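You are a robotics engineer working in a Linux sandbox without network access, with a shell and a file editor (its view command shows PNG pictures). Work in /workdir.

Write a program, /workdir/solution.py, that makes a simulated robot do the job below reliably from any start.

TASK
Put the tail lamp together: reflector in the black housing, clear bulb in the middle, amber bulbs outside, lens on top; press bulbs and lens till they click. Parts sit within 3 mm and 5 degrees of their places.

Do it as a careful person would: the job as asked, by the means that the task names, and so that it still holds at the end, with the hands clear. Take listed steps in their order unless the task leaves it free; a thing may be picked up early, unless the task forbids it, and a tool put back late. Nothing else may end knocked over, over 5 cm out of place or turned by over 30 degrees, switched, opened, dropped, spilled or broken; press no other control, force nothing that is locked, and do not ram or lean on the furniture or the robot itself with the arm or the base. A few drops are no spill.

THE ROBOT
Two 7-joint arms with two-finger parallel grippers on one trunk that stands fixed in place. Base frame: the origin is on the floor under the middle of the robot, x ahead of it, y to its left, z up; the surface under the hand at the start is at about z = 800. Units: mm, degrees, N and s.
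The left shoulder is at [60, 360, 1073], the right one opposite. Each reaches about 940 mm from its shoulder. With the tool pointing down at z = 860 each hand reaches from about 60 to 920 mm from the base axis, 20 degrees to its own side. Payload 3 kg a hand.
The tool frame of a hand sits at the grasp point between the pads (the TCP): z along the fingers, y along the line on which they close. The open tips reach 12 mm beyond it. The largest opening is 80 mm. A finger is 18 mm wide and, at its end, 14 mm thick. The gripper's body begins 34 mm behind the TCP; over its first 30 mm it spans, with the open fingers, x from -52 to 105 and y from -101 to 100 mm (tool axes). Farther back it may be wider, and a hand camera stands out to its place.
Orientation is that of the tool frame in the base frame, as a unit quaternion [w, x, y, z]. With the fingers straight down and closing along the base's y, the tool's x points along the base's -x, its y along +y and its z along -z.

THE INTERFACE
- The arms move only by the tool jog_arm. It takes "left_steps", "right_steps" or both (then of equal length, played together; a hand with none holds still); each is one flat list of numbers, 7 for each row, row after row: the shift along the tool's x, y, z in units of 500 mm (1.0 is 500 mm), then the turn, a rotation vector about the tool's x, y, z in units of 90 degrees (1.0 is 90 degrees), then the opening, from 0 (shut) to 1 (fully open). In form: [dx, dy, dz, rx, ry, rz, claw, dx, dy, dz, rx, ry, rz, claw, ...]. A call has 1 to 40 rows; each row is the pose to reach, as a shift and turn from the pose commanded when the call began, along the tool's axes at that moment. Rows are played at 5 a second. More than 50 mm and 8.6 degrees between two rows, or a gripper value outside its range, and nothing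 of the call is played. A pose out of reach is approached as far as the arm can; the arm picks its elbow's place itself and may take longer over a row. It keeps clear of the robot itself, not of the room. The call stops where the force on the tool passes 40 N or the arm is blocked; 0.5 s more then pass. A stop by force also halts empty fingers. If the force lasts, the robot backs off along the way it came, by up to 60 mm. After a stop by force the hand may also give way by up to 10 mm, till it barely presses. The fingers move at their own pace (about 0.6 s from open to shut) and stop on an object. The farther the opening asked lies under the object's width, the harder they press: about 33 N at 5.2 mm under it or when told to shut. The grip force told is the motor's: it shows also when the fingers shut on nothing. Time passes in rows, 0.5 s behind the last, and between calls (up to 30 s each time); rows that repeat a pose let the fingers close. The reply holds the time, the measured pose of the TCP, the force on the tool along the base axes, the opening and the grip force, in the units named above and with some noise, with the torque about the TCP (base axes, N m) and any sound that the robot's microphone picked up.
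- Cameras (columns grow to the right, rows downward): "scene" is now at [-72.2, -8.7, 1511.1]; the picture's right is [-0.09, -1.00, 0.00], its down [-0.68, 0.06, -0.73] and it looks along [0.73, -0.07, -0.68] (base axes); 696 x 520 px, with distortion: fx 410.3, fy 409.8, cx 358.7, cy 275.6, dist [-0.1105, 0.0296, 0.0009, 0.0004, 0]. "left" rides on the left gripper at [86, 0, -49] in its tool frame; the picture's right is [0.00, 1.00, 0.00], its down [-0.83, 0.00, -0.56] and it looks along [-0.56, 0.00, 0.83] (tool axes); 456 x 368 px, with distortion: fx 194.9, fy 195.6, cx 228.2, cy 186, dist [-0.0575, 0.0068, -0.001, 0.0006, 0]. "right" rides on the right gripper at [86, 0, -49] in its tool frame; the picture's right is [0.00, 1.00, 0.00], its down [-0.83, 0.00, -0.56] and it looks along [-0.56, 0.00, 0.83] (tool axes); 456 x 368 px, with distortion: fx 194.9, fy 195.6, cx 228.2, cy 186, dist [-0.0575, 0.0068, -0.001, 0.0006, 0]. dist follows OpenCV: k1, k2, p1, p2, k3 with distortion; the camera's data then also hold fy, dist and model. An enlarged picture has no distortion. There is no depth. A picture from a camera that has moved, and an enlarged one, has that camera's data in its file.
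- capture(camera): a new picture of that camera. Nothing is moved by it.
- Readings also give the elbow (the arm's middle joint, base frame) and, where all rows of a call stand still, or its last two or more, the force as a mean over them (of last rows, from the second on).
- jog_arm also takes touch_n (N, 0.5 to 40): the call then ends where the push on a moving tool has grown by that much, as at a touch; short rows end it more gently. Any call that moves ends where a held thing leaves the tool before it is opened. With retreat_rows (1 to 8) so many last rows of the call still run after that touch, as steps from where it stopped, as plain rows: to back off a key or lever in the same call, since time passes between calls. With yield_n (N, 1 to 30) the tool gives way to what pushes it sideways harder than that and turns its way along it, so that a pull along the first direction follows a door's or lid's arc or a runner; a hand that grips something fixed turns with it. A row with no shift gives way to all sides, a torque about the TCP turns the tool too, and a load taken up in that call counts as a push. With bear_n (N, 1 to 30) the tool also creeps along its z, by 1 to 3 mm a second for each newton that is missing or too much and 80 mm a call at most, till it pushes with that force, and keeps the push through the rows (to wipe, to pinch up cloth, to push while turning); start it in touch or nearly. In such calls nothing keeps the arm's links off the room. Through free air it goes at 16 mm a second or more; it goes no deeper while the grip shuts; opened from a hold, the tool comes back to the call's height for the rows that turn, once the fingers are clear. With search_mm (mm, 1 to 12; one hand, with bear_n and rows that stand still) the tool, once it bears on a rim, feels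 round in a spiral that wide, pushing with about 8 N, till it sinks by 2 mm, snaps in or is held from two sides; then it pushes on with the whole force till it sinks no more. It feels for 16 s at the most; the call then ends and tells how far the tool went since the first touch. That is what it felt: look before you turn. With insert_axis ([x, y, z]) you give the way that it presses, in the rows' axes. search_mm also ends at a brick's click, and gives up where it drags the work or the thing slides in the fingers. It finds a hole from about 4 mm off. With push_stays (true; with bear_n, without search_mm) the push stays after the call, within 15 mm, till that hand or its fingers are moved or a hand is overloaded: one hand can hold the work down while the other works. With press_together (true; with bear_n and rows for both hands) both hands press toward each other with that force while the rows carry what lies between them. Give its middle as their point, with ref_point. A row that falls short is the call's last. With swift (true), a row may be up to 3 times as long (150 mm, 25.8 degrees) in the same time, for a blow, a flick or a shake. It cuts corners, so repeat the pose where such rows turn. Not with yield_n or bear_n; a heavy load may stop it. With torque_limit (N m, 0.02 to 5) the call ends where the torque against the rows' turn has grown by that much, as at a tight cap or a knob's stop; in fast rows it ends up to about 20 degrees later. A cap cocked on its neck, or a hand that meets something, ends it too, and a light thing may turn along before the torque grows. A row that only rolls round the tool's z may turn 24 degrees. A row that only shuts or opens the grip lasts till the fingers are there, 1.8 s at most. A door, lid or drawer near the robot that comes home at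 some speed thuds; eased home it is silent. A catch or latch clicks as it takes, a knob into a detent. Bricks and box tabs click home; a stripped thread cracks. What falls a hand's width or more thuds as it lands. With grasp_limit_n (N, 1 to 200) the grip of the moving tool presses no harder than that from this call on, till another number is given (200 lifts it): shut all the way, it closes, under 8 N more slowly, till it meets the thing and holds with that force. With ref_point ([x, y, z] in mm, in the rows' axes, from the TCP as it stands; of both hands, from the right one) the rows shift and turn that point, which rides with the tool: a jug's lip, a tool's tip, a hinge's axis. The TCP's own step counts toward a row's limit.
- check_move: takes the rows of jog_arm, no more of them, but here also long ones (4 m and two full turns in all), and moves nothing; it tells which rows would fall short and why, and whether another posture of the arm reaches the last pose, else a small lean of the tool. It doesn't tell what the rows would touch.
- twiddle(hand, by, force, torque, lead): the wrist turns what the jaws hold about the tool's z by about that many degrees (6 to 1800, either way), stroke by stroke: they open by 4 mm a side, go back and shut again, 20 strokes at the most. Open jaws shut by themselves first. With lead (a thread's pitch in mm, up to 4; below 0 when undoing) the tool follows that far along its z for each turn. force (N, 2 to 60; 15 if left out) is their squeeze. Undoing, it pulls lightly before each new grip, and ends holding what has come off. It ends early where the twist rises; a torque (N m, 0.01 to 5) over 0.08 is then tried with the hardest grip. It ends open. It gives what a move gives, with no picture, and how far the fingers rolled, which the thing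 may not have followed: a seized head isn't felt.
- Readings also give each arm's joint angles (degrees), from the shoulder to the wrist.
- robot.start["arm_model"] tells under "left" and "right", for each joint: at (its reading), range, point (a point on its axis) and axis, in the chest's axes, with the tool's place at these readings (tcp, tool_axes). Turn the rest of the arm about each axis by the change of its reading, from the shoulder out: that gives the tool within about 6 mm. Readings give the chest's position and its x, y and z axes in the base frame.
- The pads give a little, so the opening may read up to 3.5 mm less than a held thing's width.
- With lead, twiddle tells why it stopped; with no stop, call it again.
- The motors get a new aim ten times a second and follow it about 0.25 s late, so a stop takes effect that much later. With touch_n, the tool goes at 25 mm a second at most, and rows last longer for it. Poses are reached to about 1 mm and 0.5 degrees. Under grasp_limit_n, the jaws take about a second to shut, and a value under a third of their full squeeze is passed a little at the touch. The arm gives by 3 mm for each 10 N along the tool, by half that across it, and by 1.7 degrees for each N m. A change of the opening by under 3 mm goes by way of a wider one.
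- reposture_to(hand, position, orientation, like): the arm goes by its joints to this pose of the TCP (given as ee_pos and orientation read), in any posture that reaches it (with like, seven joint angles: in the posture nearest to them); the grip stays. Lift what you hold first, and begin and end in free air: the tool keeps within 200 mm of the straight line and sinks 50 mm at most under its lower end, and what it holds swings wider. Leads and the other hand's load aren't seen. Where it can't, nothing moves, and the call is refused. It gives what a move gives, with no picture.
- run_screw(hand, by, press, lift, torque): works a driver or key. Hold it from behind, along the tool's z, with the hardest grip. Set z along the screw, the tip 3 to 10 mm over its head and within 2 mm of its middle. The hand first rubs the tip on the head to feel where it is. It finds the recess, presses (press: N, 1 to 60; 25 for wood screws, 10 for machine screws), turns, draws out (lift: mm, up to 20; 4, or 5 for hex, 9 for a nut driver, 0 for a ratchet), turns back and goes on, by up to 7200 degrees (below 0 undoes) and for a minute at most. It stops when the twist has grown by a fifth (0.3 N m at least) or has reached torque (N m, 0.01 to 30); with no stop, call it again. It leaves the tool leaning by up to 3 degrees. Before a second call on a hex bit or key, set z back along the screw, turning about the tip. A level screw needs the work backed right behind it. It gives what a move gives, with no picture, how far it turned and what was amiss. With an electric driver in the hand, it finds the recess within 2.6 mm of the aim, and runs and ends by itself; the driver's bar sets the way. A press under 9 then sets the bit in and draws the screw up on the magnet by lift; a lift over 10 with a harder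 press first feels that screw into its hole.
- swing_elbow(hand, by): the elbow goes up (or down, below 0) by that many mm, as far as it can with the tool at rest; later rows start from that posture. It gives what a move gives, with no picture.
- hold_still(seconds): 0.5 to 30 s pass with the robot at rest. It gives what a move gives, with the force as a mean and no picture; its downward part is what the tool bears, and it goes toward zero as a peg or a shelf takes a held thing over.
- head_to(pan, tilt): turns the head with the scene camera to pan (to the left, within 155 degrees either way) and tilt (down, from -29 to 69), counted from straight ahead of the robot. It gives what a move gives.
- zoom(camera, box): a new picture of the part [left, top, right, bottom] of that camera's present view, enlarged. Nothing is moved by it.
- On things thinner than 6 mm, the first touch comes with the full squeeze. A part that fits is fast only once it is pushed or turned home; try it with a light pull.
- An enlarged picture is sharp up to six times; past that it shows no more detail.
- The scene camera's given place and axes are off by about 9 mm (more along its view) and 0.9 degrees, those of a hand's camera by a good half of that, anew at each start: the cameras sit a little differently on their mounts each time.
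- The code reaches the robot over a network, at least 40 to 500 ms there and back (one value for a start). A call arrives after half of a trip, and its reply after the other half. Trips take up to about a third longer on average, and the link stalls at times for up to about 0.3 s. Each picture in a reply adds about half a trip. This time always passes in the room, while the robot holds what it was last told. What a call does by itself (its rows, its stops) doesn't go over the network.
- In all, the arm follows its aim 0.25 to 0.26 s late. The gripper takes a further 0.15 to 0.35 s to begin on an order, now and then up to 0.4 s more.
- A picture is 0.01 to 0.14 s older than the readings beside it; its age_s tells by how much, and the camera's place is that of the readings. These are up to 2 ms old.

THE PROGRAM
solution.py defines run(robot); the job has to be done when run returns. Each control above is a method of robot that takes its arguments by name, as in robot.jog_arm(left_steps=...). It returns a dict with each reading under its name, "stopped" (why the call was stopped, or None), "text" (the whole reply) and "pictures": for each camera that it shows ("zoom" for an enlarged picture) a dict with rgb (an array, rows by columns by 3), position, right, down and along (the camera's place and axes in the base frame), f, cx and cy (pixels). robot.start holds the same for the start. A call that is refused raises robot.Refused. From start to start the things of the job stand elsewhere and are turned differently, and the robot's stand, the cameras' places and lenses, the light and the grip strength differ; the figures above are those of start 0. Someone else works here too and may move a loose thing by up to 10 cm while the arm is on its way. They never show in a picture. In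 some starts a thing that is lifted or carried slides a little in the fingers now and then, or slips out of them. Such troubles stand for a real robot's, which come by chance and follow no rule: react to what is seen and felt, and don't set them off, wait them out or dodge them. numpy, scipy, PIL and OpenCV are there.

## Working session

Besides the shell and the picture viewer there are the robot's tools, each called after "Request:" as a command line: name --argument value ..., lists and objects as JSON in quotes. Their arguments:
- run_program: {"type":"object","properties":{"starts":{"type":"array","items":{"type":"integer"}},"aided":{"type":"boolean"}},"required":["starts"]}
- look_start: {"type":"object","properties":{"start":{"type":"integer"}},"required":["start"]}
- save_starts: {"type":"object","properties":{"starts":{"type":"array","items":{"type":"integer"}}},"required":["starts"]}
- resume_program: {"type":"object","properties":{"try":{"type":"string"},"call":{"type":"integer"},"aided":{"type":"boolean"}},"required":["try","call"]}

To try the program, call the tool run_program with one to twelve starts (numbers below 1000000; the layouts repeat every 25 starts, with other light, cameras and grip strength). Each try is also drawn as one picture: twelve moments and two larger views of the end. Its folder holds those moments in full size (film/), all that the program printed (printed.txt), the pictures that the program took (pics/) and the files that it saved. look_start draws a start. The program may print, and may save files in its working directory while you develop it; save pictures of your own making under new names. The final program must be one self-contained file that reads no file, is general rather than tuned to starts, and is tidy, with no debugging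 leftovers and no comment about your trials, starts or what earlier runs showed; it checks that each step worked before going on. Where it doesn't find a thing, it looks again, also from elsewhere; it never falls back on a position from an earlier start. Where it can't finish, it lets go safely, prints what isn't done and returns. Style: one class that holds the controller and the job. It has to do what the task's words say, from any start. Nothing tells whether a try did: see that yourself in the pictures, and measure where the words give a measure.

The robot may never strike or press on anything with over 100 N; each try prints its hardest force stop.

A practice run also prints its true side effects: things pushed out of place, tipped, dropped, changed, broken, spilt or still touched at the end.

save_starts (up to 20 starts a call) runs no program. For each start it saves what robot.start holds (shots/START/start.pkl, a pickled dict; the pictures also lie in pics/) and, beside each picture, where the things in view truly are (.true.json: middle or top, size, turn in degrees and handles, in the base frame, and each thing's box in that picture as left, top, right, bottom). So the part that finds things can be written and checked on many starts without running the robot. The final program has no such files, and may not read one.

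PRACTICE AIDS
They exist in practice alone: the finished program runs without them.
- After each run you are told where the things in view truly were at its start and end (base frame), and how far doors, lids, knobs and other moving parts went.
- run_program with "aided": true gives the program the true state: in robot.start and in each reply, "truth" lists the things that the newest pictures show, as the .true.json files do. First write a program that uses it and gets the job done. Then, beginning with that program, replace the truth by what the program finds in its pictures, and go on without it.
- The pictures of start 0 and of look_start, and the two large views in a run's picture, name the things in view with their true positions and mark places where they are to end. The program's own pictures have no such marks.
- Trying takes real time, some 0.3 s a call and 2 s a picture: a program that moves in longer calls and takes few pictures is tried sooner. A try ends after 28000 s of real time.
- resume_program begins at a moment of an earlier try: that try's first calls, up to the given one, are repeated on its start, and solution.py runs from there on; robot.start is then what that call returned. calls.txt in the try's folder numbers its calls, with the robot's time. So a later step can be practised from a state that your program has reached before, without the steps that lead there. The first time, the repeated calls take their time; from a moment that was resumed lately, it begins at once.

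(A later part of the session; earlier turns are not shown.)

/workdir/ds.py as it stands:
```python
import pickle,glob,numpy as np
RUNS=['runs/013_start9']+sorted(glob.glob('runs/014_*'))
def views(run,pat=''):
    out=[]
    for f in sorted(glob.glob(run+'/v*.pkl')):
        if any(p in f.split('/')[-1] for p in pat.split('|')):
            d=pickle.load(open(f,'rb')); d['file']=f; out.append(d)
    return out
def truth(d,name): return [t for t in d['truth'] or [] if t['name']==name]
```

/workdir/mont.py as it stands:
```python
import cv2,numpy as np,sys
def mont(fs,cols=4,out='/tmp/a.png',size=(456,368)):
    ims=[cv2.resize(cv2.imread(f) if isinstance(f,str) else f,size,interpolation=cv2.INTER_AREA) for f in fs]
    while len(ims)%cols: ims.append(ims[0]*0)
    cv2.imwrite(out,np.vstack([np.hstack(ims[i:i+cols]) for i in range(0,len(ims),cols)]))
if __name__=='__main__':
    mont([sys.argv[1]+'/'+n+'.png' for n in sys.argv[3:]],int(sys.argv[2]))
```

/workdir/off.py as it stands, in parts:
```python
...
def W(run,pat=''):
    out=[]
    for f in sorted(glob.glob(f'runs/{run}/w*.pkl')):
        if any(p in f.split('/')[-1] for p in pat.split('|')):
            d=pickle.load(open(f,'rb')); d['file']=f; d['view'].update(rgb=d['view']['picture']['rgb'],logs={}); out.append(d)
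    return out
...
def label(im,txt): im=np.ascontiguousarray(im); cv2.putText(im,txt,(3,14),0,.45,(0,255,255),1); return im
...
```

Request:
run_program --starts '[400,401,402,403,404,405,406,407,408,409,410,411]' --aided true

```text
start 400: the program ran to its end; ended at 326 s after 216 calls; force stops 0; side effects: none; picture: runs/039_start400/film.png
truly, at the start (base frame, mm): tail lamp housing middle [746.0, -118.0, 812.0], turned -94.0 degrees; lamp reflector middle [610.0, -29.0, 813.0], turned -155.0 degrees; amber bulb middle [812.0, 66.0, 830.0], turned -88.0 degrees; clear bulb middle [813.0, 22.0, 830.0], turned -88.0 degrees; amber bulb middle [810.0, 110.0, 830.0], turned -88.0 degrees; tail lamp lens middle [612.0, -200.0, 815.0], turned -112.0 degrees; bulb block middle [812.0, 66.0, 809.0], turned -88.0 degrees; vice jaw middle [950.0, 144.0, 868.0], slid to 36.0 (shut 0.0, open 60.0); used spark plug middle [840.0, -251.0, 810.0], turned -102.0 degrees; new spark plug middle [840.0, -303.0, 810.0], turned -82.0 degrees
truly, at the end (base frame, mm): tail lamp housing middle [746.0, -118.0, 812.0], turned -95.0 degrees; lamp reflector middle [746.0, -118.0, 821.0], turned -94.0 degrees; amber bulb middle [742.0, -168.0, 829.0], turned -95.0 degrees; clear bulb middle [746.0, -118.0, 829.0], turned -94.0 degrees; amber bulb middle [750.0, -69.0, 829.0], turned -93.0 degrees; tail lamp lens middle [746.0, -118.0, 840.0], turned -94.0 degrees
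truly, parts that move: vice jaw slides from 0 (shut) to 60 (open) mm: 36 at the start, 36 to 36 on the way, 36 at the end; battery pack latch turns from 0 (shut) to 14 (open) degrees: -0 at the start, -0 to -0 on the way, -0 at the end; spark plug tester button slides from 0 (shut) to 3 (open) mm: -0 at the start, -0 to -0 on the way, -0 at the end; vice handle turns from 0 (shut) to 5400 (open) degrees: 3240 at the start, 3240 to 3240 on the way, 3240 at the end; contact arm of the spark plug tester turns from 0 (shut) to 108 (open) degrees: 108 at the start, 108 to 108 on the way, 108 at the end
The tail lamp is together.
[] t=326 cpu=50 pics=70

start 401: the program ran to its end; ended at 254 s after 184 calls; force stops 0; side effects: none; picture: runs/039_start401/film.png
truly, at the start (base frame, mm): tail lamp housing middle [695.0, -226.0, 812.0], turned 84.0 degrees; lamp reflector middle [586.0, -62.0, 813.0], turned -91.0 degrees; amber bulb middle [752.0, -39.0, 830.0], turned -108.0 degrees; clear bulb middle [738.0, -81.0, 830.0], turned -108.0 degrees; amber bulb middle [765.0, 3.0, 830.0], turned -108.0 degrees; tail lamp lens middle [586.0, -258.0, 815.0], turned 102.0 degrees; bulb block middle [752.0, -39.0, 809.0], turned -108.0 degrees; used spark plug middle [840.0, -351.0, 810.0], turned -102.0 degrees; new spark plug middle [840.0, -403.0, 810.0], turned -82.0 degrees; vice jaw middle [950.0, 44.0, 868.0], slid to 36.0 (shut 0.0, open 60.0); vice handle middle [950.0, 53.0, 852.0], turned to 3240.0 degrees (shut 0.0, open 5400.0); long engine bolt middle [839.0, -210.0, 808.0], turned -80.0 degrees
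truly, at the end (base frame, mm): tail lamp housing middle [695.0, -225.0, 812.0], turned 84.0 degrees; lamp reflector middle [695.0, -226.0, 821.0], turned -96.0 degrees; amber bulb middle [690.0, -275.0, 829.0], turned -95.0 degrees; clear bulb middle [695.0, -225.0, 829.0], turned -96.0 degrees; amber bulb middle [700.0, -176.0, 829.0], turned -96.0 degrees; tail lamp lens middle [695.0, -225.0, 840.0], turned 84.0 degrees
truly, parts that move: vice jaw slides from 0 (shut) to 60 (open) mm: 36 at the start, 36 to 36 on the way, 36 at the end; vice handle turns from 0 (shut) to 5400 (open) degrees: 3240 at the start, 3240 to 3240 on the way, 3240 at the end; battery pack latch turns from 0 (shut) to 14 (open) degrees: -0 at the start, -0 to -0 on the way, -0 at the end; spark plug tester button slides from 0 (shut) to 3 (open) mm: -0 at the start, -0 to -0 on the way, -0 at the end; contact arm of the spark plug tester turns from 0 (shut) to 108 (open) degrees: 108 at the start, 108 to 108 on the way, 108 at the end
The tail lamp is together.
[] t=254 cpu=45 pics=62

start 402: the program ran to its end; ended at 362 s after 209 calls; force stops 0; side effects: none; picture: runs/039_start402/film.png
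truly, at the start (base frame, mm): tail lamp housing middle [752.0, -153.0, 812.0], turned -87.0 degrees; lamp reflector middle [605.0, 31.0, 813.0], turned -72.0 degrees; amber bulb middle [803.0, 66.0, 830.0], turned -94.0 degrees; clear bulb middle [801.0, 23.0, 830.0], turned -94.0 degrees; amber bulb middle [806.0, 110.0, 830.0], turned -94.0 degrees; tail lamp lens middle [671.0, -322.0, 815.0], turned 166.0 degrees; used spark plug middle [840.0, -251.0, 810.0], turned -102.0 degrees; long engine bolt middle [839.0, -110.0, 808.0], turned -80.0 degrees; new spark plug middle [840.0, -303.0, 810.0], turned -82.0 degrees; bulb block middle [803.0, 66.0, 809.0], turned -94.0 degrees; wire brush middle [930.0, -200.0, 820.0], turned -87.0 degrees
truly, at the end (base frame, mm): tail lamp housing middle [752.0, -153.0, 812.0], turned -87.0 degrees; lamp reflector middle [752.0, -153.0, 821.0], turned -87.0 degrees; amber bulb middle [755.0, -203.0, 829.0], turned -86.0 degrees; clear bulb middle [752.0, -153.0, 829.0], turned -87.0 degrees; amber bulb middle [749.0, -103.0, 829.0], turned -87.0 degrees; tail lamp lens middle [752.0, -153.0, 840.0], turned 93.0 degrees
truly, parts that move: battery pack latch turns from 0 (shut) to 14 (open) degrees: -0 at the start, -0 to -0 on the way, -0 at the end; spark plug tester button slides from 0 (shut) to 3 (open) mm: -0 at the start, -0 to -0 on the way, -0 at the end; vice jaw slides from 0 (shut) to 60 (open) mm: 36 at the start, 36 to 36 on the way, 36 at the end; vice handle turns from 0 (shut) to 5400 (open) degrees: 3240 at the start, 3240 to 3240 on the way, 3240 at the end; contact arm of the spark plug tester turns from 0 (shut) to 108 (open) degrees: 108 at the start, 108 to 108 on the way, 108 at the end
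The tail lamp is together.
[] t=362 cpu=51 pics=70

start 403: the program ran to its end; ended at 146 s after 81 calls; force stops 0; side effects: none; picture: runs/039_start403/film.png
truly, at the start (base frame, mm): tail lamp housing middle [756.0, -69.0, 812.0], turned -101.0 degrees; lamp reflector middle [636.0, 86.0, 813.0], turned -85.0 degrees; amber bulb middle [817.0, 103.0, 830.0], turned -76.0 degrees; clear bulb middle [828.0, 60.0, 830.0], turned -76.0 degrees; amber bulb middle [806.0, 146.0, 830.0], turned -76.0 degrees; tail lamp lens middle [655.0, -141.0, 815.0], turned -96.0 degrees; bulb block middle [817.0, 103.0, 809.0], turned -76.0 degrees; new spark plug middle [890.0, -253.0, 810.0], turned -82.0 degrees; used spark plug middle [890.0, -201.0, 810.0], turned -102.0 degrees; blue rag middle [916.0, -342.0, 803.0], its own corners [[844.0, -286.0, 803.0], [864.0, -414.0, 803.0], [990.0, -398.0, 805.0], [971.0, -270.0, 804.0]], 100% lying open; battery pack latch middle [894.0, -450.0, 831.0], turned to -0.0 degrees (shut 0.0, open 14.0); long engine bolt middle [889.0, -60.0, 808.0], turned -80.0 degrees
truly, at the end (base frame, mm): tail lamp housing middle [756.0, -69.0, 812.0], turned -101.0 degrees; lamp reflector middle [636.0, 86.0, 813.0], turned -85.0 degrees; amber bulb middle [817.0, 103.0, 830.0], turned -76.0 degrees; clear bulb middle [828.0, 60.0, 830.0], turned -76.0 degrees; amber bulb middle [806.0, 146.0, 830.0], turned -76.0 degrees; tail lamp lens middle [655.0, -141.0, 815.0], turned -96.0 degrees
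truly, parts that move: battery pack latch turns from 0 (shut) to 14 (open) degrees: -0 at the start, -0 to -0 on the way, -0 at the end; spark plug tester button slides from 0 (shut) to 3 (open) mm: -0 at the start, -0 to -0 on the way, -0 at the end; vice jaw slides from 0 (shut) to 60 (open) mm: 36 at the start, 36 to 36 on the way, 36 at the end; vice handle turns from 0 (shut) to 5400 (open) degrees: 3240 at the start, 3240 to 3240 on the way, 3240 at the end; contact arm of the spark plug tester turns from 0 (shut) to 108 (open) degrees: 108 at the start, 108 to 108 on the way, 108 at the end
Stopped: the right hand's camera could not be calibrated. Not fitted: reflector, clear bulb, amber bulb, amber bulb, lens
[] t=146 cpu=40 pics=38

start 404: the program ran to its end; ended at 332 s after 226 calls; force stops 0; side effects: none; picture: runs/039_start404/film.png
truly, at the start (base frame, mm): tail lamp housing middle [770.0, -117.0, 812.0], turned -89.0 degrees; lamp reflector middle [673.0, 38.0, 813.0], turned 73.0 degrees; amber bulb middle [793.0, 79.0, 830.0], turned -68.0 degrees; clear bulb middle [810.0, 38.0, 830.0], turned -68.0 degrees; amber bulb middle [777.0, 120.0, 830.0], turned -68.0 degrees; tail lamp lens middle [763.0, -301.0, 815.0], turned -65.0 degrees; bulb block middle [793.0, 79.0, 809.0], turned -68.0 degrees; vice jaw middle [1000.0, 194.0, 868.0], slid to 36.0 (shut 0.0, open 60.0); vice handle middle [1000.0, 203.0, 852.0], turned to 3240.0 degrees (shut 0.0, open 5400.0)
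truly, at the end (base frame, mm): tail lamp housing middle [771.0, -117.0, 812.0], turned -90.0 degrees; lamp reflector middle [771.0, -117.0, 821.0], turned 90.0 degrees; amber bulb middle [771.0, -167.0, 829.0], turned -91.0 degrees; clear bulb middle [771.0, -117.0, 829.0], turned -89.0 degrees; amber bulb middle [771.0, -67.0, 829.0], turned -90.0 degrees; tail lamp lens middle [771.0, -117.0, 840.0], turned -89.0 degrees
truly, parts that move: vice jaw slides from 0 (shut) to 60 (open) mm: 36 at the start, 36 to 36 on the way, 36 at the end; vice handle turns from 0 (shut) to 5400 (open) degrees: 3240 at the start, 3240 to 3240 on the way, 3240 at the end; battery pack latch turns from 0 (shut) to 14 (open) degrees: -0 at the start, -0 to -0 on the way, -0 at the end; spark plug tester button slides from 0 (shut) to 3 (open) mm: -0 at the start, -0 to -0 on the way, -0 at the end; contact arm of the spark plug tester turns from 0 (shut) to 108 (open) degrees: 108 at the start, 108 to 108 on the way, 108 at the end
The tail lamp is together.
['retry amber', 'slid amber'] t=332 cpu=53 pics=75

start 405: the program ran to its end; ended at 334 s after 218 calls; force stops 0; side effects: none; picture: runs/039_start405/film.png
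truly, at the start (base frame, mm): tail lamp housing middle [746.0, -209.0, 812.0], turned -87.0 degrees; lamp reflector middle [658.0, -98.0, 813.0], turned 92.0 degrees; amber bulb middle [779.0, -35.0, 830.0], turned -94.0 degrees; clear bulb middle [776.0, -79.0, 830.0], turned -94.0 degrees; amber bulb middle [783.0, 9.0, 830.0], turned -94.0 degrees; tail lamp lens middle [659.0, -407.0, 815.0], turned -102.0 degrees; bulb block middle [779.0, -35.0, 809.0], turned -94.0 degrees
truly, at the end (base frame, mm): tail lamp housing middle [747.0, -208.0, 812.0], turned -87.0 degrees; lamp reflector middle [747.0, -208.0, 821.0], turned 93.0 degrees; amber bulb middle [749.0, -258.0, 829.0], turned -86.0 degrees; clear bulb middle [747.0, -208.0, 829.0], turned -87.0 degrees; amber bulb middle [744.0, -158.0, 829.0], turned -88.0 degrees; tail lamp lens middle [747.0, -208.0, 840.0], turned -87.0 degrees
truly, parts that move: battery pack latch turns from 0 (shut) to 14 (open) degrees: -0 at the start, -0 to -0 on the way, -0 at the end; vice jaw slides from 0 (shut) to 60 (open) mm: 36 at the start, 36 to 36 on the way, 36 at the end; vice handle turns from 0 (shut) to 5400 (open) degrees: 3240 at the start, 3240 to 3240 on the way, 3240 at the end; spark plug tester button slides from 0 (shut) to 3 (open) mm: -0 at the start, -0 to -0 on the way, -0 at the end; contact arm of the spark plug tester turns from 0 (shut) to 108 (open) degrees: 108 at the start, 108 to 108 on the way, 108 at the end; top tool cabinet drawer slides from 0 (shut) to 375 (open) mm: 0 at the start, 0 to 0 on the way, 0 at the end; second tool cabinet drawer slides from 0 (shut) to 375 (open) mm: 0 at the start, 0 to 0 on the way, 0 at the end; third tool cabinet drawer slides from 0 (shut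) to 375 (open) mm: 0 at the start, 0 to 0 on the way, 0 at the end
The tail lamp is together.
['search lens'] t=334 cpu=71 pics=76

start 406: the program ran to its end; ended at 148 s after 81 calls; force stops 0; side effects: none; picture: runs/039_start406/film.png
truly, at the start (base frame, mm): tail lamp housing middle [770.0, -144.0, 812.0], turned -60.0 degrees; lamp reflector middle [648.0, 93.0, 813.0], turned -87.0 degrees; amber bulb middle [764.0, 88.0, 830.0], turned -105.0 degrees; clear bulb middle [752.0, 45.0, 830.0], turned -105.0 degrees; amber bulb middle [775.0, 130.0, 830.0], turned -105.0 degrees; tail lamp lens middle [660.0, -214.0, 815.0], turned -90.0 degrees; bulb block middle [764.0, 88.0, 809.0], turned -105.0 degrees; new spark plug middle [890.0, -253.0, 810.0], turned -82.0 degrees; battery pack latch middle [894.0, -450.0, 831.0], turned to -0.0 degrees (shut 0.0, open 14.0); used spark plug middle [890.0, -201.0, 810.0], turned -102.0 degrees; blue rag middle [916.0, -342.0, 803.0], its own corners [[844.0, -286.0, 803.0], [864.0, -414.0, 803.0], [990.0, -398.0, 805.0], [971.0, -270.0, 804.0]], 100% lying open
truly, at the end (base frame, mm): tail lamp housing middle [770.0, -144.0, 812.0], turned -60.0 degrees; lamp reflector middle [648.0, 93.0, 813.0], turned -87.0 degrees; amber bulb middle [764.0, 88.0, 830.0], turned -105.0 degrees; clear bulb middle [752.0, 45.0, 830.0], turned -105.0 degrees; amber bulb middle [775.0, 130.0, 830.0], turned -105.0 degrees; tail lamp lens middle [660.0, -214.0, 815.0], turned -90.0 degrees
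truly, parts that move: battery pack latch turns from 0 (shut) to 14 (open) degrees: -0 at the start, -0 to -0 on the way, -0 at the end; spark plug tester button slides from 0 (shut) to 3 (open) mm: -0 at the start, -0 to -0 on the way, -0 at the end; vice jaw slides from 0 (shut) to 60 (open) mm: 36 at the start, 36 to 36 on the way, 36 at the end; vice handle turns from 0 (shut) to 5400 (open) degrees: 3240 at the start, 3240 to 3240 on the way, 3240 at the end; contact arm of the spark plug tester turns from 0 (shut) to 108 (open) degrees: 108 at the start, 108 to 108 on the way, 108 at the end
Stopped: the right hand's camera could not be calibrated. Not fitted: reflector, clear bulb, amber bulb, amber bulb, lens
[] t=148 cpu=41 pics=38

start 407: the program ran to its end; ended at 285 s after 211 calls; force stops 0; side effects: none; picture: runs/039_start407/film.png
truly, at the start (base frame, mm): tail lamp housing middle [723.0, -123.0, 812.0], turned -88.0 degrees; lamp reflector middle [628.0, 3.0, 813.0], turned -87.0 degrees; amber bulb middle [795.0, 60.0, 830.0], turned -61.0 degrees; clear bulb middle [817.0, 22.0, 830.0], turned -61.0 degrees; amber bulb middle [774.0, 99.0, 830.0], turned -61.0 degrees; tail lamp lens middle [596.0, -199.0, 815.0], turned -105.0 degrees; bulb block middle [795.0, 60.0, 809.0], turned -61.0 degrees; vice jaw middle [950.0, 144.0, 868.0], slid to 36.0 (shut 0.0, open 60.0); vice handle middle [950.0, 153.0, 852.0], turned to 3240.0 degrees (shut 0.0, open 5400.0)
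truly, at the end (base frame, mm): tail lamp housing middle [727.0, -122.0, 812.0], turned -88.0 degrees; lamp reflector middle [726.0, -123.0, 821.0], turned -88.0 degrees; amber bulb middle [728.0, -172.0, 829.0], turned -89.0 degrees; clear bulb middle [727.0, -122.0, 829.0], turned -87.0 degrees; amber bulb middle [725.0, -72.0, 829.0], turned -87.0 degrees; tail lamp lens middle [727.0, -122.0, 840.0], turned -88.0 degrees
truly, parts that move: vice jaw slides from 0 (shut) to 60 (open) mm: 36 at the start, 36 to 36 on the way, 36 at the end; vice handle turns from 0 (shut) to 5400 (open) degrees: 3240 at the start, 3240 to 3240 on the way, 3240 at the end; battery pack latch turns from 0 (shut) to 14 (open) degrees: -0 at the start, -0 to -0 on the way, -0 at the end; spark plug tester button slides from 0 (shut) to 3 (open) mm: -0 at the start, -0 to -0 on the way, -0 at the end; contact arm of the spark plug tester turns from 0 (shut) to 108 (open) degrees: 108 at the start, 108 to 108 on the way, 108 at the end
The tail lamp is together.
['feel reflector'] t=285 cpu=44 pics=62

start 408: the program ran to its end; ended at 275 s after 203 calls; force stops 0; side effects: none; picture: runs/039_start408/film.png
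truly, at the start (base frame, mm): tail lamp housing middle [753.0, -101.0, 812.0], turned 140.0 degrees; lamp reflector middle [615.0, -136.0, 813.0], turned 122.0 degrees; amber bulb middle [700.0, 71.0, 830.0], turned -39.0 degrees; clear bulb middle [734.0, 43.0, 830.0], turned -39.0 degrees; amber bulb middle [666.0, 99.0, 830.0], turned -39.0 degrees; tail lamp lens middle [751.0, -325.0, 815.0], turned -58.0 degrees; vice jaw middle [711.0, 208.0, 868.0], slid to 36.0 (shut 0.0, open 60.0); vice handle middle [705.0, 214.0, 852.0], turned to 3240.0 degrees (shut 0.0, open 5400.0); parts scale tare button middle [671.0, 509.0, 979.0], slid to -0.0 (shut 0.0, open 2.0); bulb block middle [700.0, 71.0, 809.0], turned -39.0 degrees; parts scale middle [693.0, 608.0, 969.0], turned -45.0 degrees; drive boss middle [933.0, 85.0, 837.0], turned -45.0 degrees; long engine bolt middle [812.0, -49.0, 808.0], turned -35.0 degrees
truly, at the end (base frame, mm): tail lamp housing middle [754.0, -101.0, 812.0], turned 140.0 degrees; lamp reflector middle [754.0, -101.0, 821.0], turned 140.0 degrees; amber bulb middle [792.0, -133.0, 829.0], turned -40.0 degrees; clear bulb middle [754.0, -101.0, 829.0], turned -40.0 degrees; amber bulb middle [716.0, -69.0, 829.0], turned -40.0 degrees; tail lamp lens middle [754.0, -101.0, 840.0], turned -40.0 degrees; steel parts dish middle [481.0, 707.0, 981.0], turned -45.0 degrees; top tool cabinet drawer middle [517.0, 687.0, 872.0], slid to 0.0 (shut 0.0, open 375.0); parts scale middle [693.0, 608.0, 969.0], turned -45.0 degrees; vice jaw middle [711.0, 208.0, 868.0], slid to 36.0 (shut 0.0, open 60.0); vice handle middle [705.0, 214.0, 852.0], turned to 3240.0 degrees (shut 0.0, open 5400.0); second tool cabinet drawer middle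 [517.0, 687.0, 779.0], slid to 0.0 (shut 0.0, open 375.0)
truly, parts that move: vice jaw slides from 0 (shut) to 60 (open) mm: 36 at the start, 36 to 36 on the way, 36 at the end; vice handle turns from 0 (shut) to 5400 (open) degrees: 3240 at the start, 3240 to 3240 on the way, 3240 at the end; parts scale tare button slides from 0 (shut) to 2 (open) mm: -0 at the start, -0 to -0 on the way, -0 at the end; top tool cabinet drawer slides from 0 (shut) to 375 (open) mm: 0 at the start, 0 to 0 on the way, 0 at the end; second tool cabinet drawer slides from 0 (shut) to 375 (open) mm: 0 at the start, 0 to 0 on the way, 0 at the end; battery pack latch turns from 0 (shut) to 14 (open) degrees: -0 at the start, -0 to -0 on the way, -0 at the end; contact arm of the spark plug tester turns from 0 (shut) to 108 (open) degrees: 108 at the start, 108 to 108 on the way, 108 at the end; spark plug tester button slides from 0 (shut) to 3 (open) mm: -0 at the start, -0 to -0 on the way, -0 at the end
The tail lamp is together.
[] t=275 cpu=44 pics=64

start 409: the program ran to its end; ended at 348 s after 224 calls; force stops 0; side effects: none; picture: runs/039_start409/film.png
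truly, at the start (base frame, mm): tail lamp housing middle [793.0, -98.0, 812.0], turned -92.0 degrees; lamp reflector middle [676.0, -59.0, 813.0], turned -122.0 degrees; amber bulb middle [799.0, 103.0, 830.0], turned -116.0 degrees; clear bulb middle [780.0, 63.0, 830.0], turned -116.0 degrees; amber bulb middle [819.0, 142.0, 830.0], turned -116.0 degrees; tail lamp lens middle [685.0, -241.0, 815.0], turned 112.0 degrees; new spark plug middle [890.0, -253.0, 810.0], turned -82.0 degrees; used spark plug middle [890.0, -201.0, 810.0], turned -102.0 degrees; battery pack latch middle [895.0, -450.0, 831.0], turned to -0.0 degrees (shut 0.0, open 14.0); blue rag middle [916.0, -342.0, 803.0], its own corners [[844.0, -286.0, 803.0], [864.0, -414.0, 803.0], [990.0, -398.0, 805.0], [971.0, -270.0, 804.0]], 100% lying open; bulb block middle [799.0, 103.0, 809.0], turned -116.0 degrees; battery pack middle [950.0, -450.0, 822.0], turned -90.0 degrees; long engine bolt middle [889.0, -60.0, 808.0], turned -80.0 degrees; wire brush middle [980.0, -150.0, 820.0], turned -87.0 degrees; gearbox cover middle [897.0, -561.0, 807.0], turned -86.0 degrees
truly, at the end (base frame, mm): tail lamp housing middle [794.0, -99.0, 812.0], turned -92.0 degrees; lamp reflector middle [794.0, -99.0, 821.0], turned -92.0 degrees; amber bulb middle [793.0, -149.0, 829.0], turned -92.0 degrees; clear bulb middle [794.0, -99.0, 829.0], turned -93.0 degrees; amber bulb middle [796.0, -49.0, 829.0], turned -92.0 degrees; tail lamp lens middle [794.0, -99.0, 840.0], turned 88.0 degrees
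truly, parts that move: battery pack latch turns from 0 (shut) to 14 (open) degrees: -0 at the start, -0 to -0 on the way, -0 at the end; spark plug tester button slides from 0 (shut) to 3 (open) mm: -0 at the start, -0 to -0 on the way, -0 at the end; vice jaw slides from 0 (shut) to 60 (open) mm: 36 at the start, 36 to 36 on the way, 36 at the end; vice handle turns from 0 (shut) to 5400 (open) degrees: 3240 at the start, 3240 to 3240 on the way, 3240 at the end; contact arm of the spark plug tester turns from 0 (shut) to 108 (open) degrees: 108 at the start, 108 to 108 on the way, 108 at the end
The tail lamp is together.
[] t=348 cpu=49 pics=70

start 410: the program ran to its end; ended at 358 s after 207 calls; force stops 0; side effects: none; picture: runs/039_start410/film.png
truly, at the start (base frame, mm): tail lamp housing middle [731.0, -115.0, 812.0], turned -89.0 degrees; lamp reflector middle [561.0, 13.0, 813.0], turned 82.0 degrees; amber bulb middle [647.0, 95.0, 830.0], turned -84.0 degrees; clear bulb middle [652.0, 51.0, 830.0], turned -84.0 degrees; amber bulb middle [642.0, 139.0, 830.0], turned -84.0 degrees; tail lamp lens middle [640.0, -181.0, 815.0], turned 100.0 degrees; bulb block middle [647.0, 95.0, 809.0], turned -84.0 degrees
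truly, at the end (base frame, mm): tail lamp housing middle [731.0, -113.0, 812.0], turned -89.0 degrees; lamp reflector middle [731.0, -113.0, 821.0], turned 91.0 degrees; amber bulb middle [731.0, -163.0, 829.0], turned -88.0 degrees; clear bulb middle [731.0, -113.0, 829.0], turned -89.0 degrees; amber bulb middle [730.0, -63.0, 829.0], turned -89.0 degrees; tail lamp lens middle [731.0, -113.0, 840.0], turned 91.0 degrees
truly, parts that move: battery pack latch turns from 0 (shut) to 14 (open) degrees: -0 at the start, -0 to -0 on the way, -0 at the end; spark plug tester button slides from 0 (shut) to 3 (open) mm: -0 at the start, -0 to -0 on the way, -0 at the end; vice jaw slides from 0 (shut) to 60 (open) mm: 36 at the start, 36 to 36 on the way, 36 at the end; vice handle turns from 0 (shut) to 5400 (open) degrees: 3240 at the start, 3240 to 3240 on the way, 3240 at the end; contact arm of the spark plug tester turns from 0 (shut) to 108 (open) degrees: 108 at the start, 108 to 108 on the way, 108 at the end
The tail lamp is together.
['slid lens'] t=357 cpu=53 pics=65

start 411: the program ran to its end; ended at 266 s after 201 calls; force stops 0; side effects: none; picture: runs/039_start411/film.png
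truly, at the start (base frame, mm): tail lamp housing middle [721.0, -61.0, 812.0], turned -82.0 degrees; lamp reflector middle [591.0, 124.0, 813.0], turned -74.0 degrees; amber bulb middle [699.0, 150.0, 830.0], turned -68.0 degrees; clear bulb middle [715.0, 110.0, 830.0], turned -68.0 degrees; amber bulb middle [682.0, 191.0, 830.0], turned -68.0 degrees; tail lamp lens middle [600.0, -96.0, 815.0], turned -85.0 degrees; bulb block middle [699.0, 150.0, 809.0], turned -68.0 degrees; used spark plug middle [840.0, -151.0, 810.0], turned -102.0 degrees; new spark plug middle [840.0, -203.0, 810.0], turned -82.0 degrees; long engine bolt middle [839.0, -10.0, 808.0], turned -80.0 degrees; blue rag middle [866.0, -292.0, 803.0], its own corners [[794.0, -236.0, 803.0], [814.0, -364.0, 803.0], [940.0, -348.0, 805.0], [921.0, -220.0, 804.0]], 100% lying open; battery pack latch middle [845.0, -400.0, 831.0], turned to -0.0 degrees (shut 0.0, open 14.0); wire brush middle [930.0, -100.0, 820.0], turned -87.0 degrees
truly, at the end (base frame, mm): tail lamp housing middle [722.0, -61.0, 812.0], turned -83.0 degrees; lamp reflector middle [722.0, -61.0, 821.0], turned -83.0 degrees; amber bulb middle [728.0, -111.0, 829.0], turned -82.0 degrees; clear bulb middle [722.0, -61.0, 829.0], turned -83.0 degrees; amber bulb middle [715.0, -11.0, 829.0], turned -82.0 degrees; tail lamp lens middle [722.0, -61.0, 840.0], turned -83.0 degrees
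truly, parts that move: battery pack latch turns from 0 (shut) to 14 (open) degrees: -0 at the start, -0 to -0 on the way, -0 at the end; spark plug tester button slides from 0 (shut) to 3 (open) mm: -0 at the start, -0 to -0 on the way, -0 at the end; vice jaw slides from 0 (shut) to 60 (open) mm: 36 at the start, 36 to 36 on the way, 36 at the end; vice handle turns from 0 (shut) to 5400 (open) degrees: 3240 at the start, 3240 to 3240 on the way, 3240 at the end; contact arm of the spark plug tester turns from 0 (shut) to 108 (open) degrees: 108 at the start, 108 to 108 on the way, 108 at the end
The tail lamp is together.
[] t=266 cpu=45 pics=64
```

```bash
cd /workdir && for r in 403 406; do echo == $r; grep -E "solve_mount|^< survey|^> survey" runs/039_start$r/log.txt | grep "^<" | cut -c1-200; done; echo; grep -h "^< solve_mount" runs/0[1-3]*/log.txt | sed -E 's/.*\] ([0-9.]+)\)/\1/' | sort -n | awk '{a[NR]=$1} END{print NR, a[1], a[int(NR*.1)], a[int(NR*.5)], a[int(NR*.8)], a[int(NR*.9)], a[NR]}'; sed -n '/> calibrate/,/< solve_mount/p' runs/039_start403/log.txt | grep -v "^    [0-9]" | cut -c1-150 | head -60
```

```text
== 403
< survey True
< survey True
< survey True
< survey True
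< survey True
== 406
< survey True
< survey True
< survey True
< survey True
< survey True

128 0.14 0.20 0.25 0.30 0.31 0.42
> calibrate ()
    pic 7 calibrate
      match housing (120, 120, 0) (0.63 [749.12 -82.83 800.  ] yaw78.6) tilt0.0 [0.4, 0.37]
      match housing (12, 12, 24) (0.67 [751.02 -82.03 796.99] yaw78.5) tilt0.0 []
      match housing (12, 12, 24) (0.42 [764.91 -31.18 791.99] yaw78.1) tilt0.0 []
      match housing (12, 12, 24) (0.38 [ 743.17 -129.98  794.09] yaw78.3) tilt0.0 []
      match housing (12, 12, 24) (0.19 [781.7   -1.13 811.  ] yaw52.0) tilt0.0 []
      match housing (12, 12, 24) (0.13 [ 684.15 -118.71  811.11] yaw164.4) tilt0.0 []
    pic 8 calibrate
      match housing (30, 30, 0) (0.64 [750.78 -82.96 800.  ] yaw78.4) tilt0.0 [0.2, 0.14]
      match housing (12, 12, 24) (0.70 [752.03 -80.76 796.96] yaw78.4) tilt0.0 []
      match housing (12, 12, 24) (0.70 [751.99 -80.88 797.13] yaw78.4) tilt0.0 []
      match housing (12, 12, 24) (0.70 [751.93 -80.96 797.13] yaw78.4) tilt0.0 []
      match housing (12, 12, 24) (0.20 [769.84 -76.11 792.21] yaw97.7) tilt0.0 []
      match housing (12, 12, 24) (0.18 [719.54 -58.89 797.29] yaw32.0) tilt0.0 []
    pic 9 calibrate
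      match housing (30, 30, 0) (0.60 [748.53 -81.24 800.  ] yaw78.7) tilt0.0 [0.21, 0.16]
      match housing (12, 12, 24) (0.66 [750.58 -81.47 797.69] yaw78.8) tilt0.0 []
      match housing (12, 12, 24) (0.23 [765.34 -81.93 797.64] yaw95.7) tilt0.0 []
      match housing (12, 12, 24) (0.23 [745.77 -80.44 799.64] yaw81.8) tilt0.0 []
      match housing (12, 12, 24) (0.19 [735.88 -62.95 785.1 ] yaw44.1) tilt0.0 []
      match housing (12, 12, 24) (0.09 [773.15 -99.92 810.74] yaw30.5) tilt0.0 []
    pic 10 calibrate
      match housing (30, 30, 0) (0.70 [768.68 -70.36 800.  ] yaw78.5) tilt0.0 [0.17, 0.13]
      match housing (12, 12, 24) (0.76 [768.71 -71.03 802.2 ] yaw78.5) tilt0.0 []
      match housing (12, 12, 24) (0.17 [752.82 -62.15 797.15] yaw58.0) tilt0.0 []
      match housing (12, 12, 24) (0.12 [720.11 -83.07 798.66] yaw14.3) tilt0.0 []
      match housing (12, 12, 24) (0.12 [716.33 -92.59 790.9 ] yaw144.7) tilt0.0 []
      match housing (12, 12, 24) (0.14 [ 749.5  -120.67  816.71] yaw66.7) tilt0.0 []
    pic 11 calibrate
      match housing (30, 30, 0) (0.71 [769.39 -71.78 800.  ] yaw78.4) tilt0.0 [0.21, 0.15]
      match housing (12, 12, 24) (0.74 [769.96 -71.44 802.63] yaw78.4) tilt0.0 []
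      match housing (12, 12, 24) (0.74 [769.93 -71.53 802.41] yaw78.4) tilt0.0 []
      match housing (12, 12, 24) (0.21 [780.81 -73.03 800.  ] yaw91.5) tilt0.0 []
      match housing (12, 12, 24) (0.09 [770.96 -71.61 816.48] yaw60.9) tilt0.0 []
      match housing (12, 12, 24) (0.09 [740.8  -51.67 820.06] yaw32.1) tilt0.0 []
    pic 12 calibrate
      match housing (30, 30, 0) (0.73 [770.93 -70.39 800.  ] yaw78.4) tilt0.0 [0.18, 0.16]
      match housing (12, 12, 24) (0.74 [770.73 -71.63 802.24] yaw78.4) tilt0.0 []
      match housing (12, 12, 24) (0.74 [770.66 -71.65 802.34] yaw78.4) tilt0.0 []
      match housing (12, 12, 24) (0.19 [788.46 -79.83 813.42] yaw100.2) tilt0.0 []
      match housing (12, 12, 24) (0.18 [757.54 -65.87 800.56] yaw60.9) tilt0.0 []
      match housing (12, 12, 24) (0.13 [736.53 -63.05 819.21] yaw33.6) tilt0.0 []
    pic 13 calibrate
      match housing (30, 30, 0) (0.68 [763.08 -58.37 800.  ] yaw78.6) tilt0.0 [0.15, 0.08]
      match housing (12, 12, 24) (0.74 [763.48 -58.28 804.26] yaw78.6) tilt0.0 []
      match housing (12, 12, 24) (0.74 [763.51 -58.24 804.14] yaw78.6) tilt0.0 []
      match housing (12, 12, 24) (0.74 [763.55 -58.2  804.26] yaw78.6) tilt0.0 []
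      match housing (12, 12, 24) (0.15 [748.07 -52.2  806.78] yaw58.7) tilt0.0 []
      match housing (12, 12, 24) (0.15 [ 741.4  -102.52  819.19] yaw61.2) tilt0.0 []
    pic 14 calibrate
      match housing (30, 30, 0) (0.62 [761.73 -59.54 800.  ] yaw78.6) tilt0.0 [0.23, 0.15]
      match housing (12, 12, 24) (0.74 [762.1  -59.53 803.81] yaw78.6) tilt0.0 []
      match housing (12, 12, 24) (0.74 [762.14 -59.48 803.93] yaw78.6) tilt0.0 []
      match housing (12, 12, 24) (0.74 [762.08 -59.51 803.81] yaw78.6) tilt0.0 []
      match housing (12, 12, 24) (0.24 [774.   -58.93 798.88] yaw92.1) tilt0.0 []
      match housing (12, 12, 24) (0.19 [748.75 -55.74 805.19] yaw62.0) tilt0.0 []
    pic 15 calibrate
      match housing (120, 120, 0) (0.63 [748.85 -82.55 800.  ] yaw78.6) tilt0.0 [0.4, 0.37]
      match housing (12, 12, 24) (0.67 [750.88 -81.56 796.58] yaw78.5) tilt0.0 []
```

```bash
cd /workdir && python - <<'E'
from off import *
ims=[]
for run in ('039_start403','039_start406'):
    for d in W(run,'calibrate')[:8]:
        ims.append(label(cv2.resize(d['view']['rgb'][...,::-1].copy(),(365,298)),run[-3:]+' '+d['file'].split('/')[-1][1:-4]))
mont(ims,4,size=(365,298),out='/tmp/a.png')
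E
```

```text
(no output)
```

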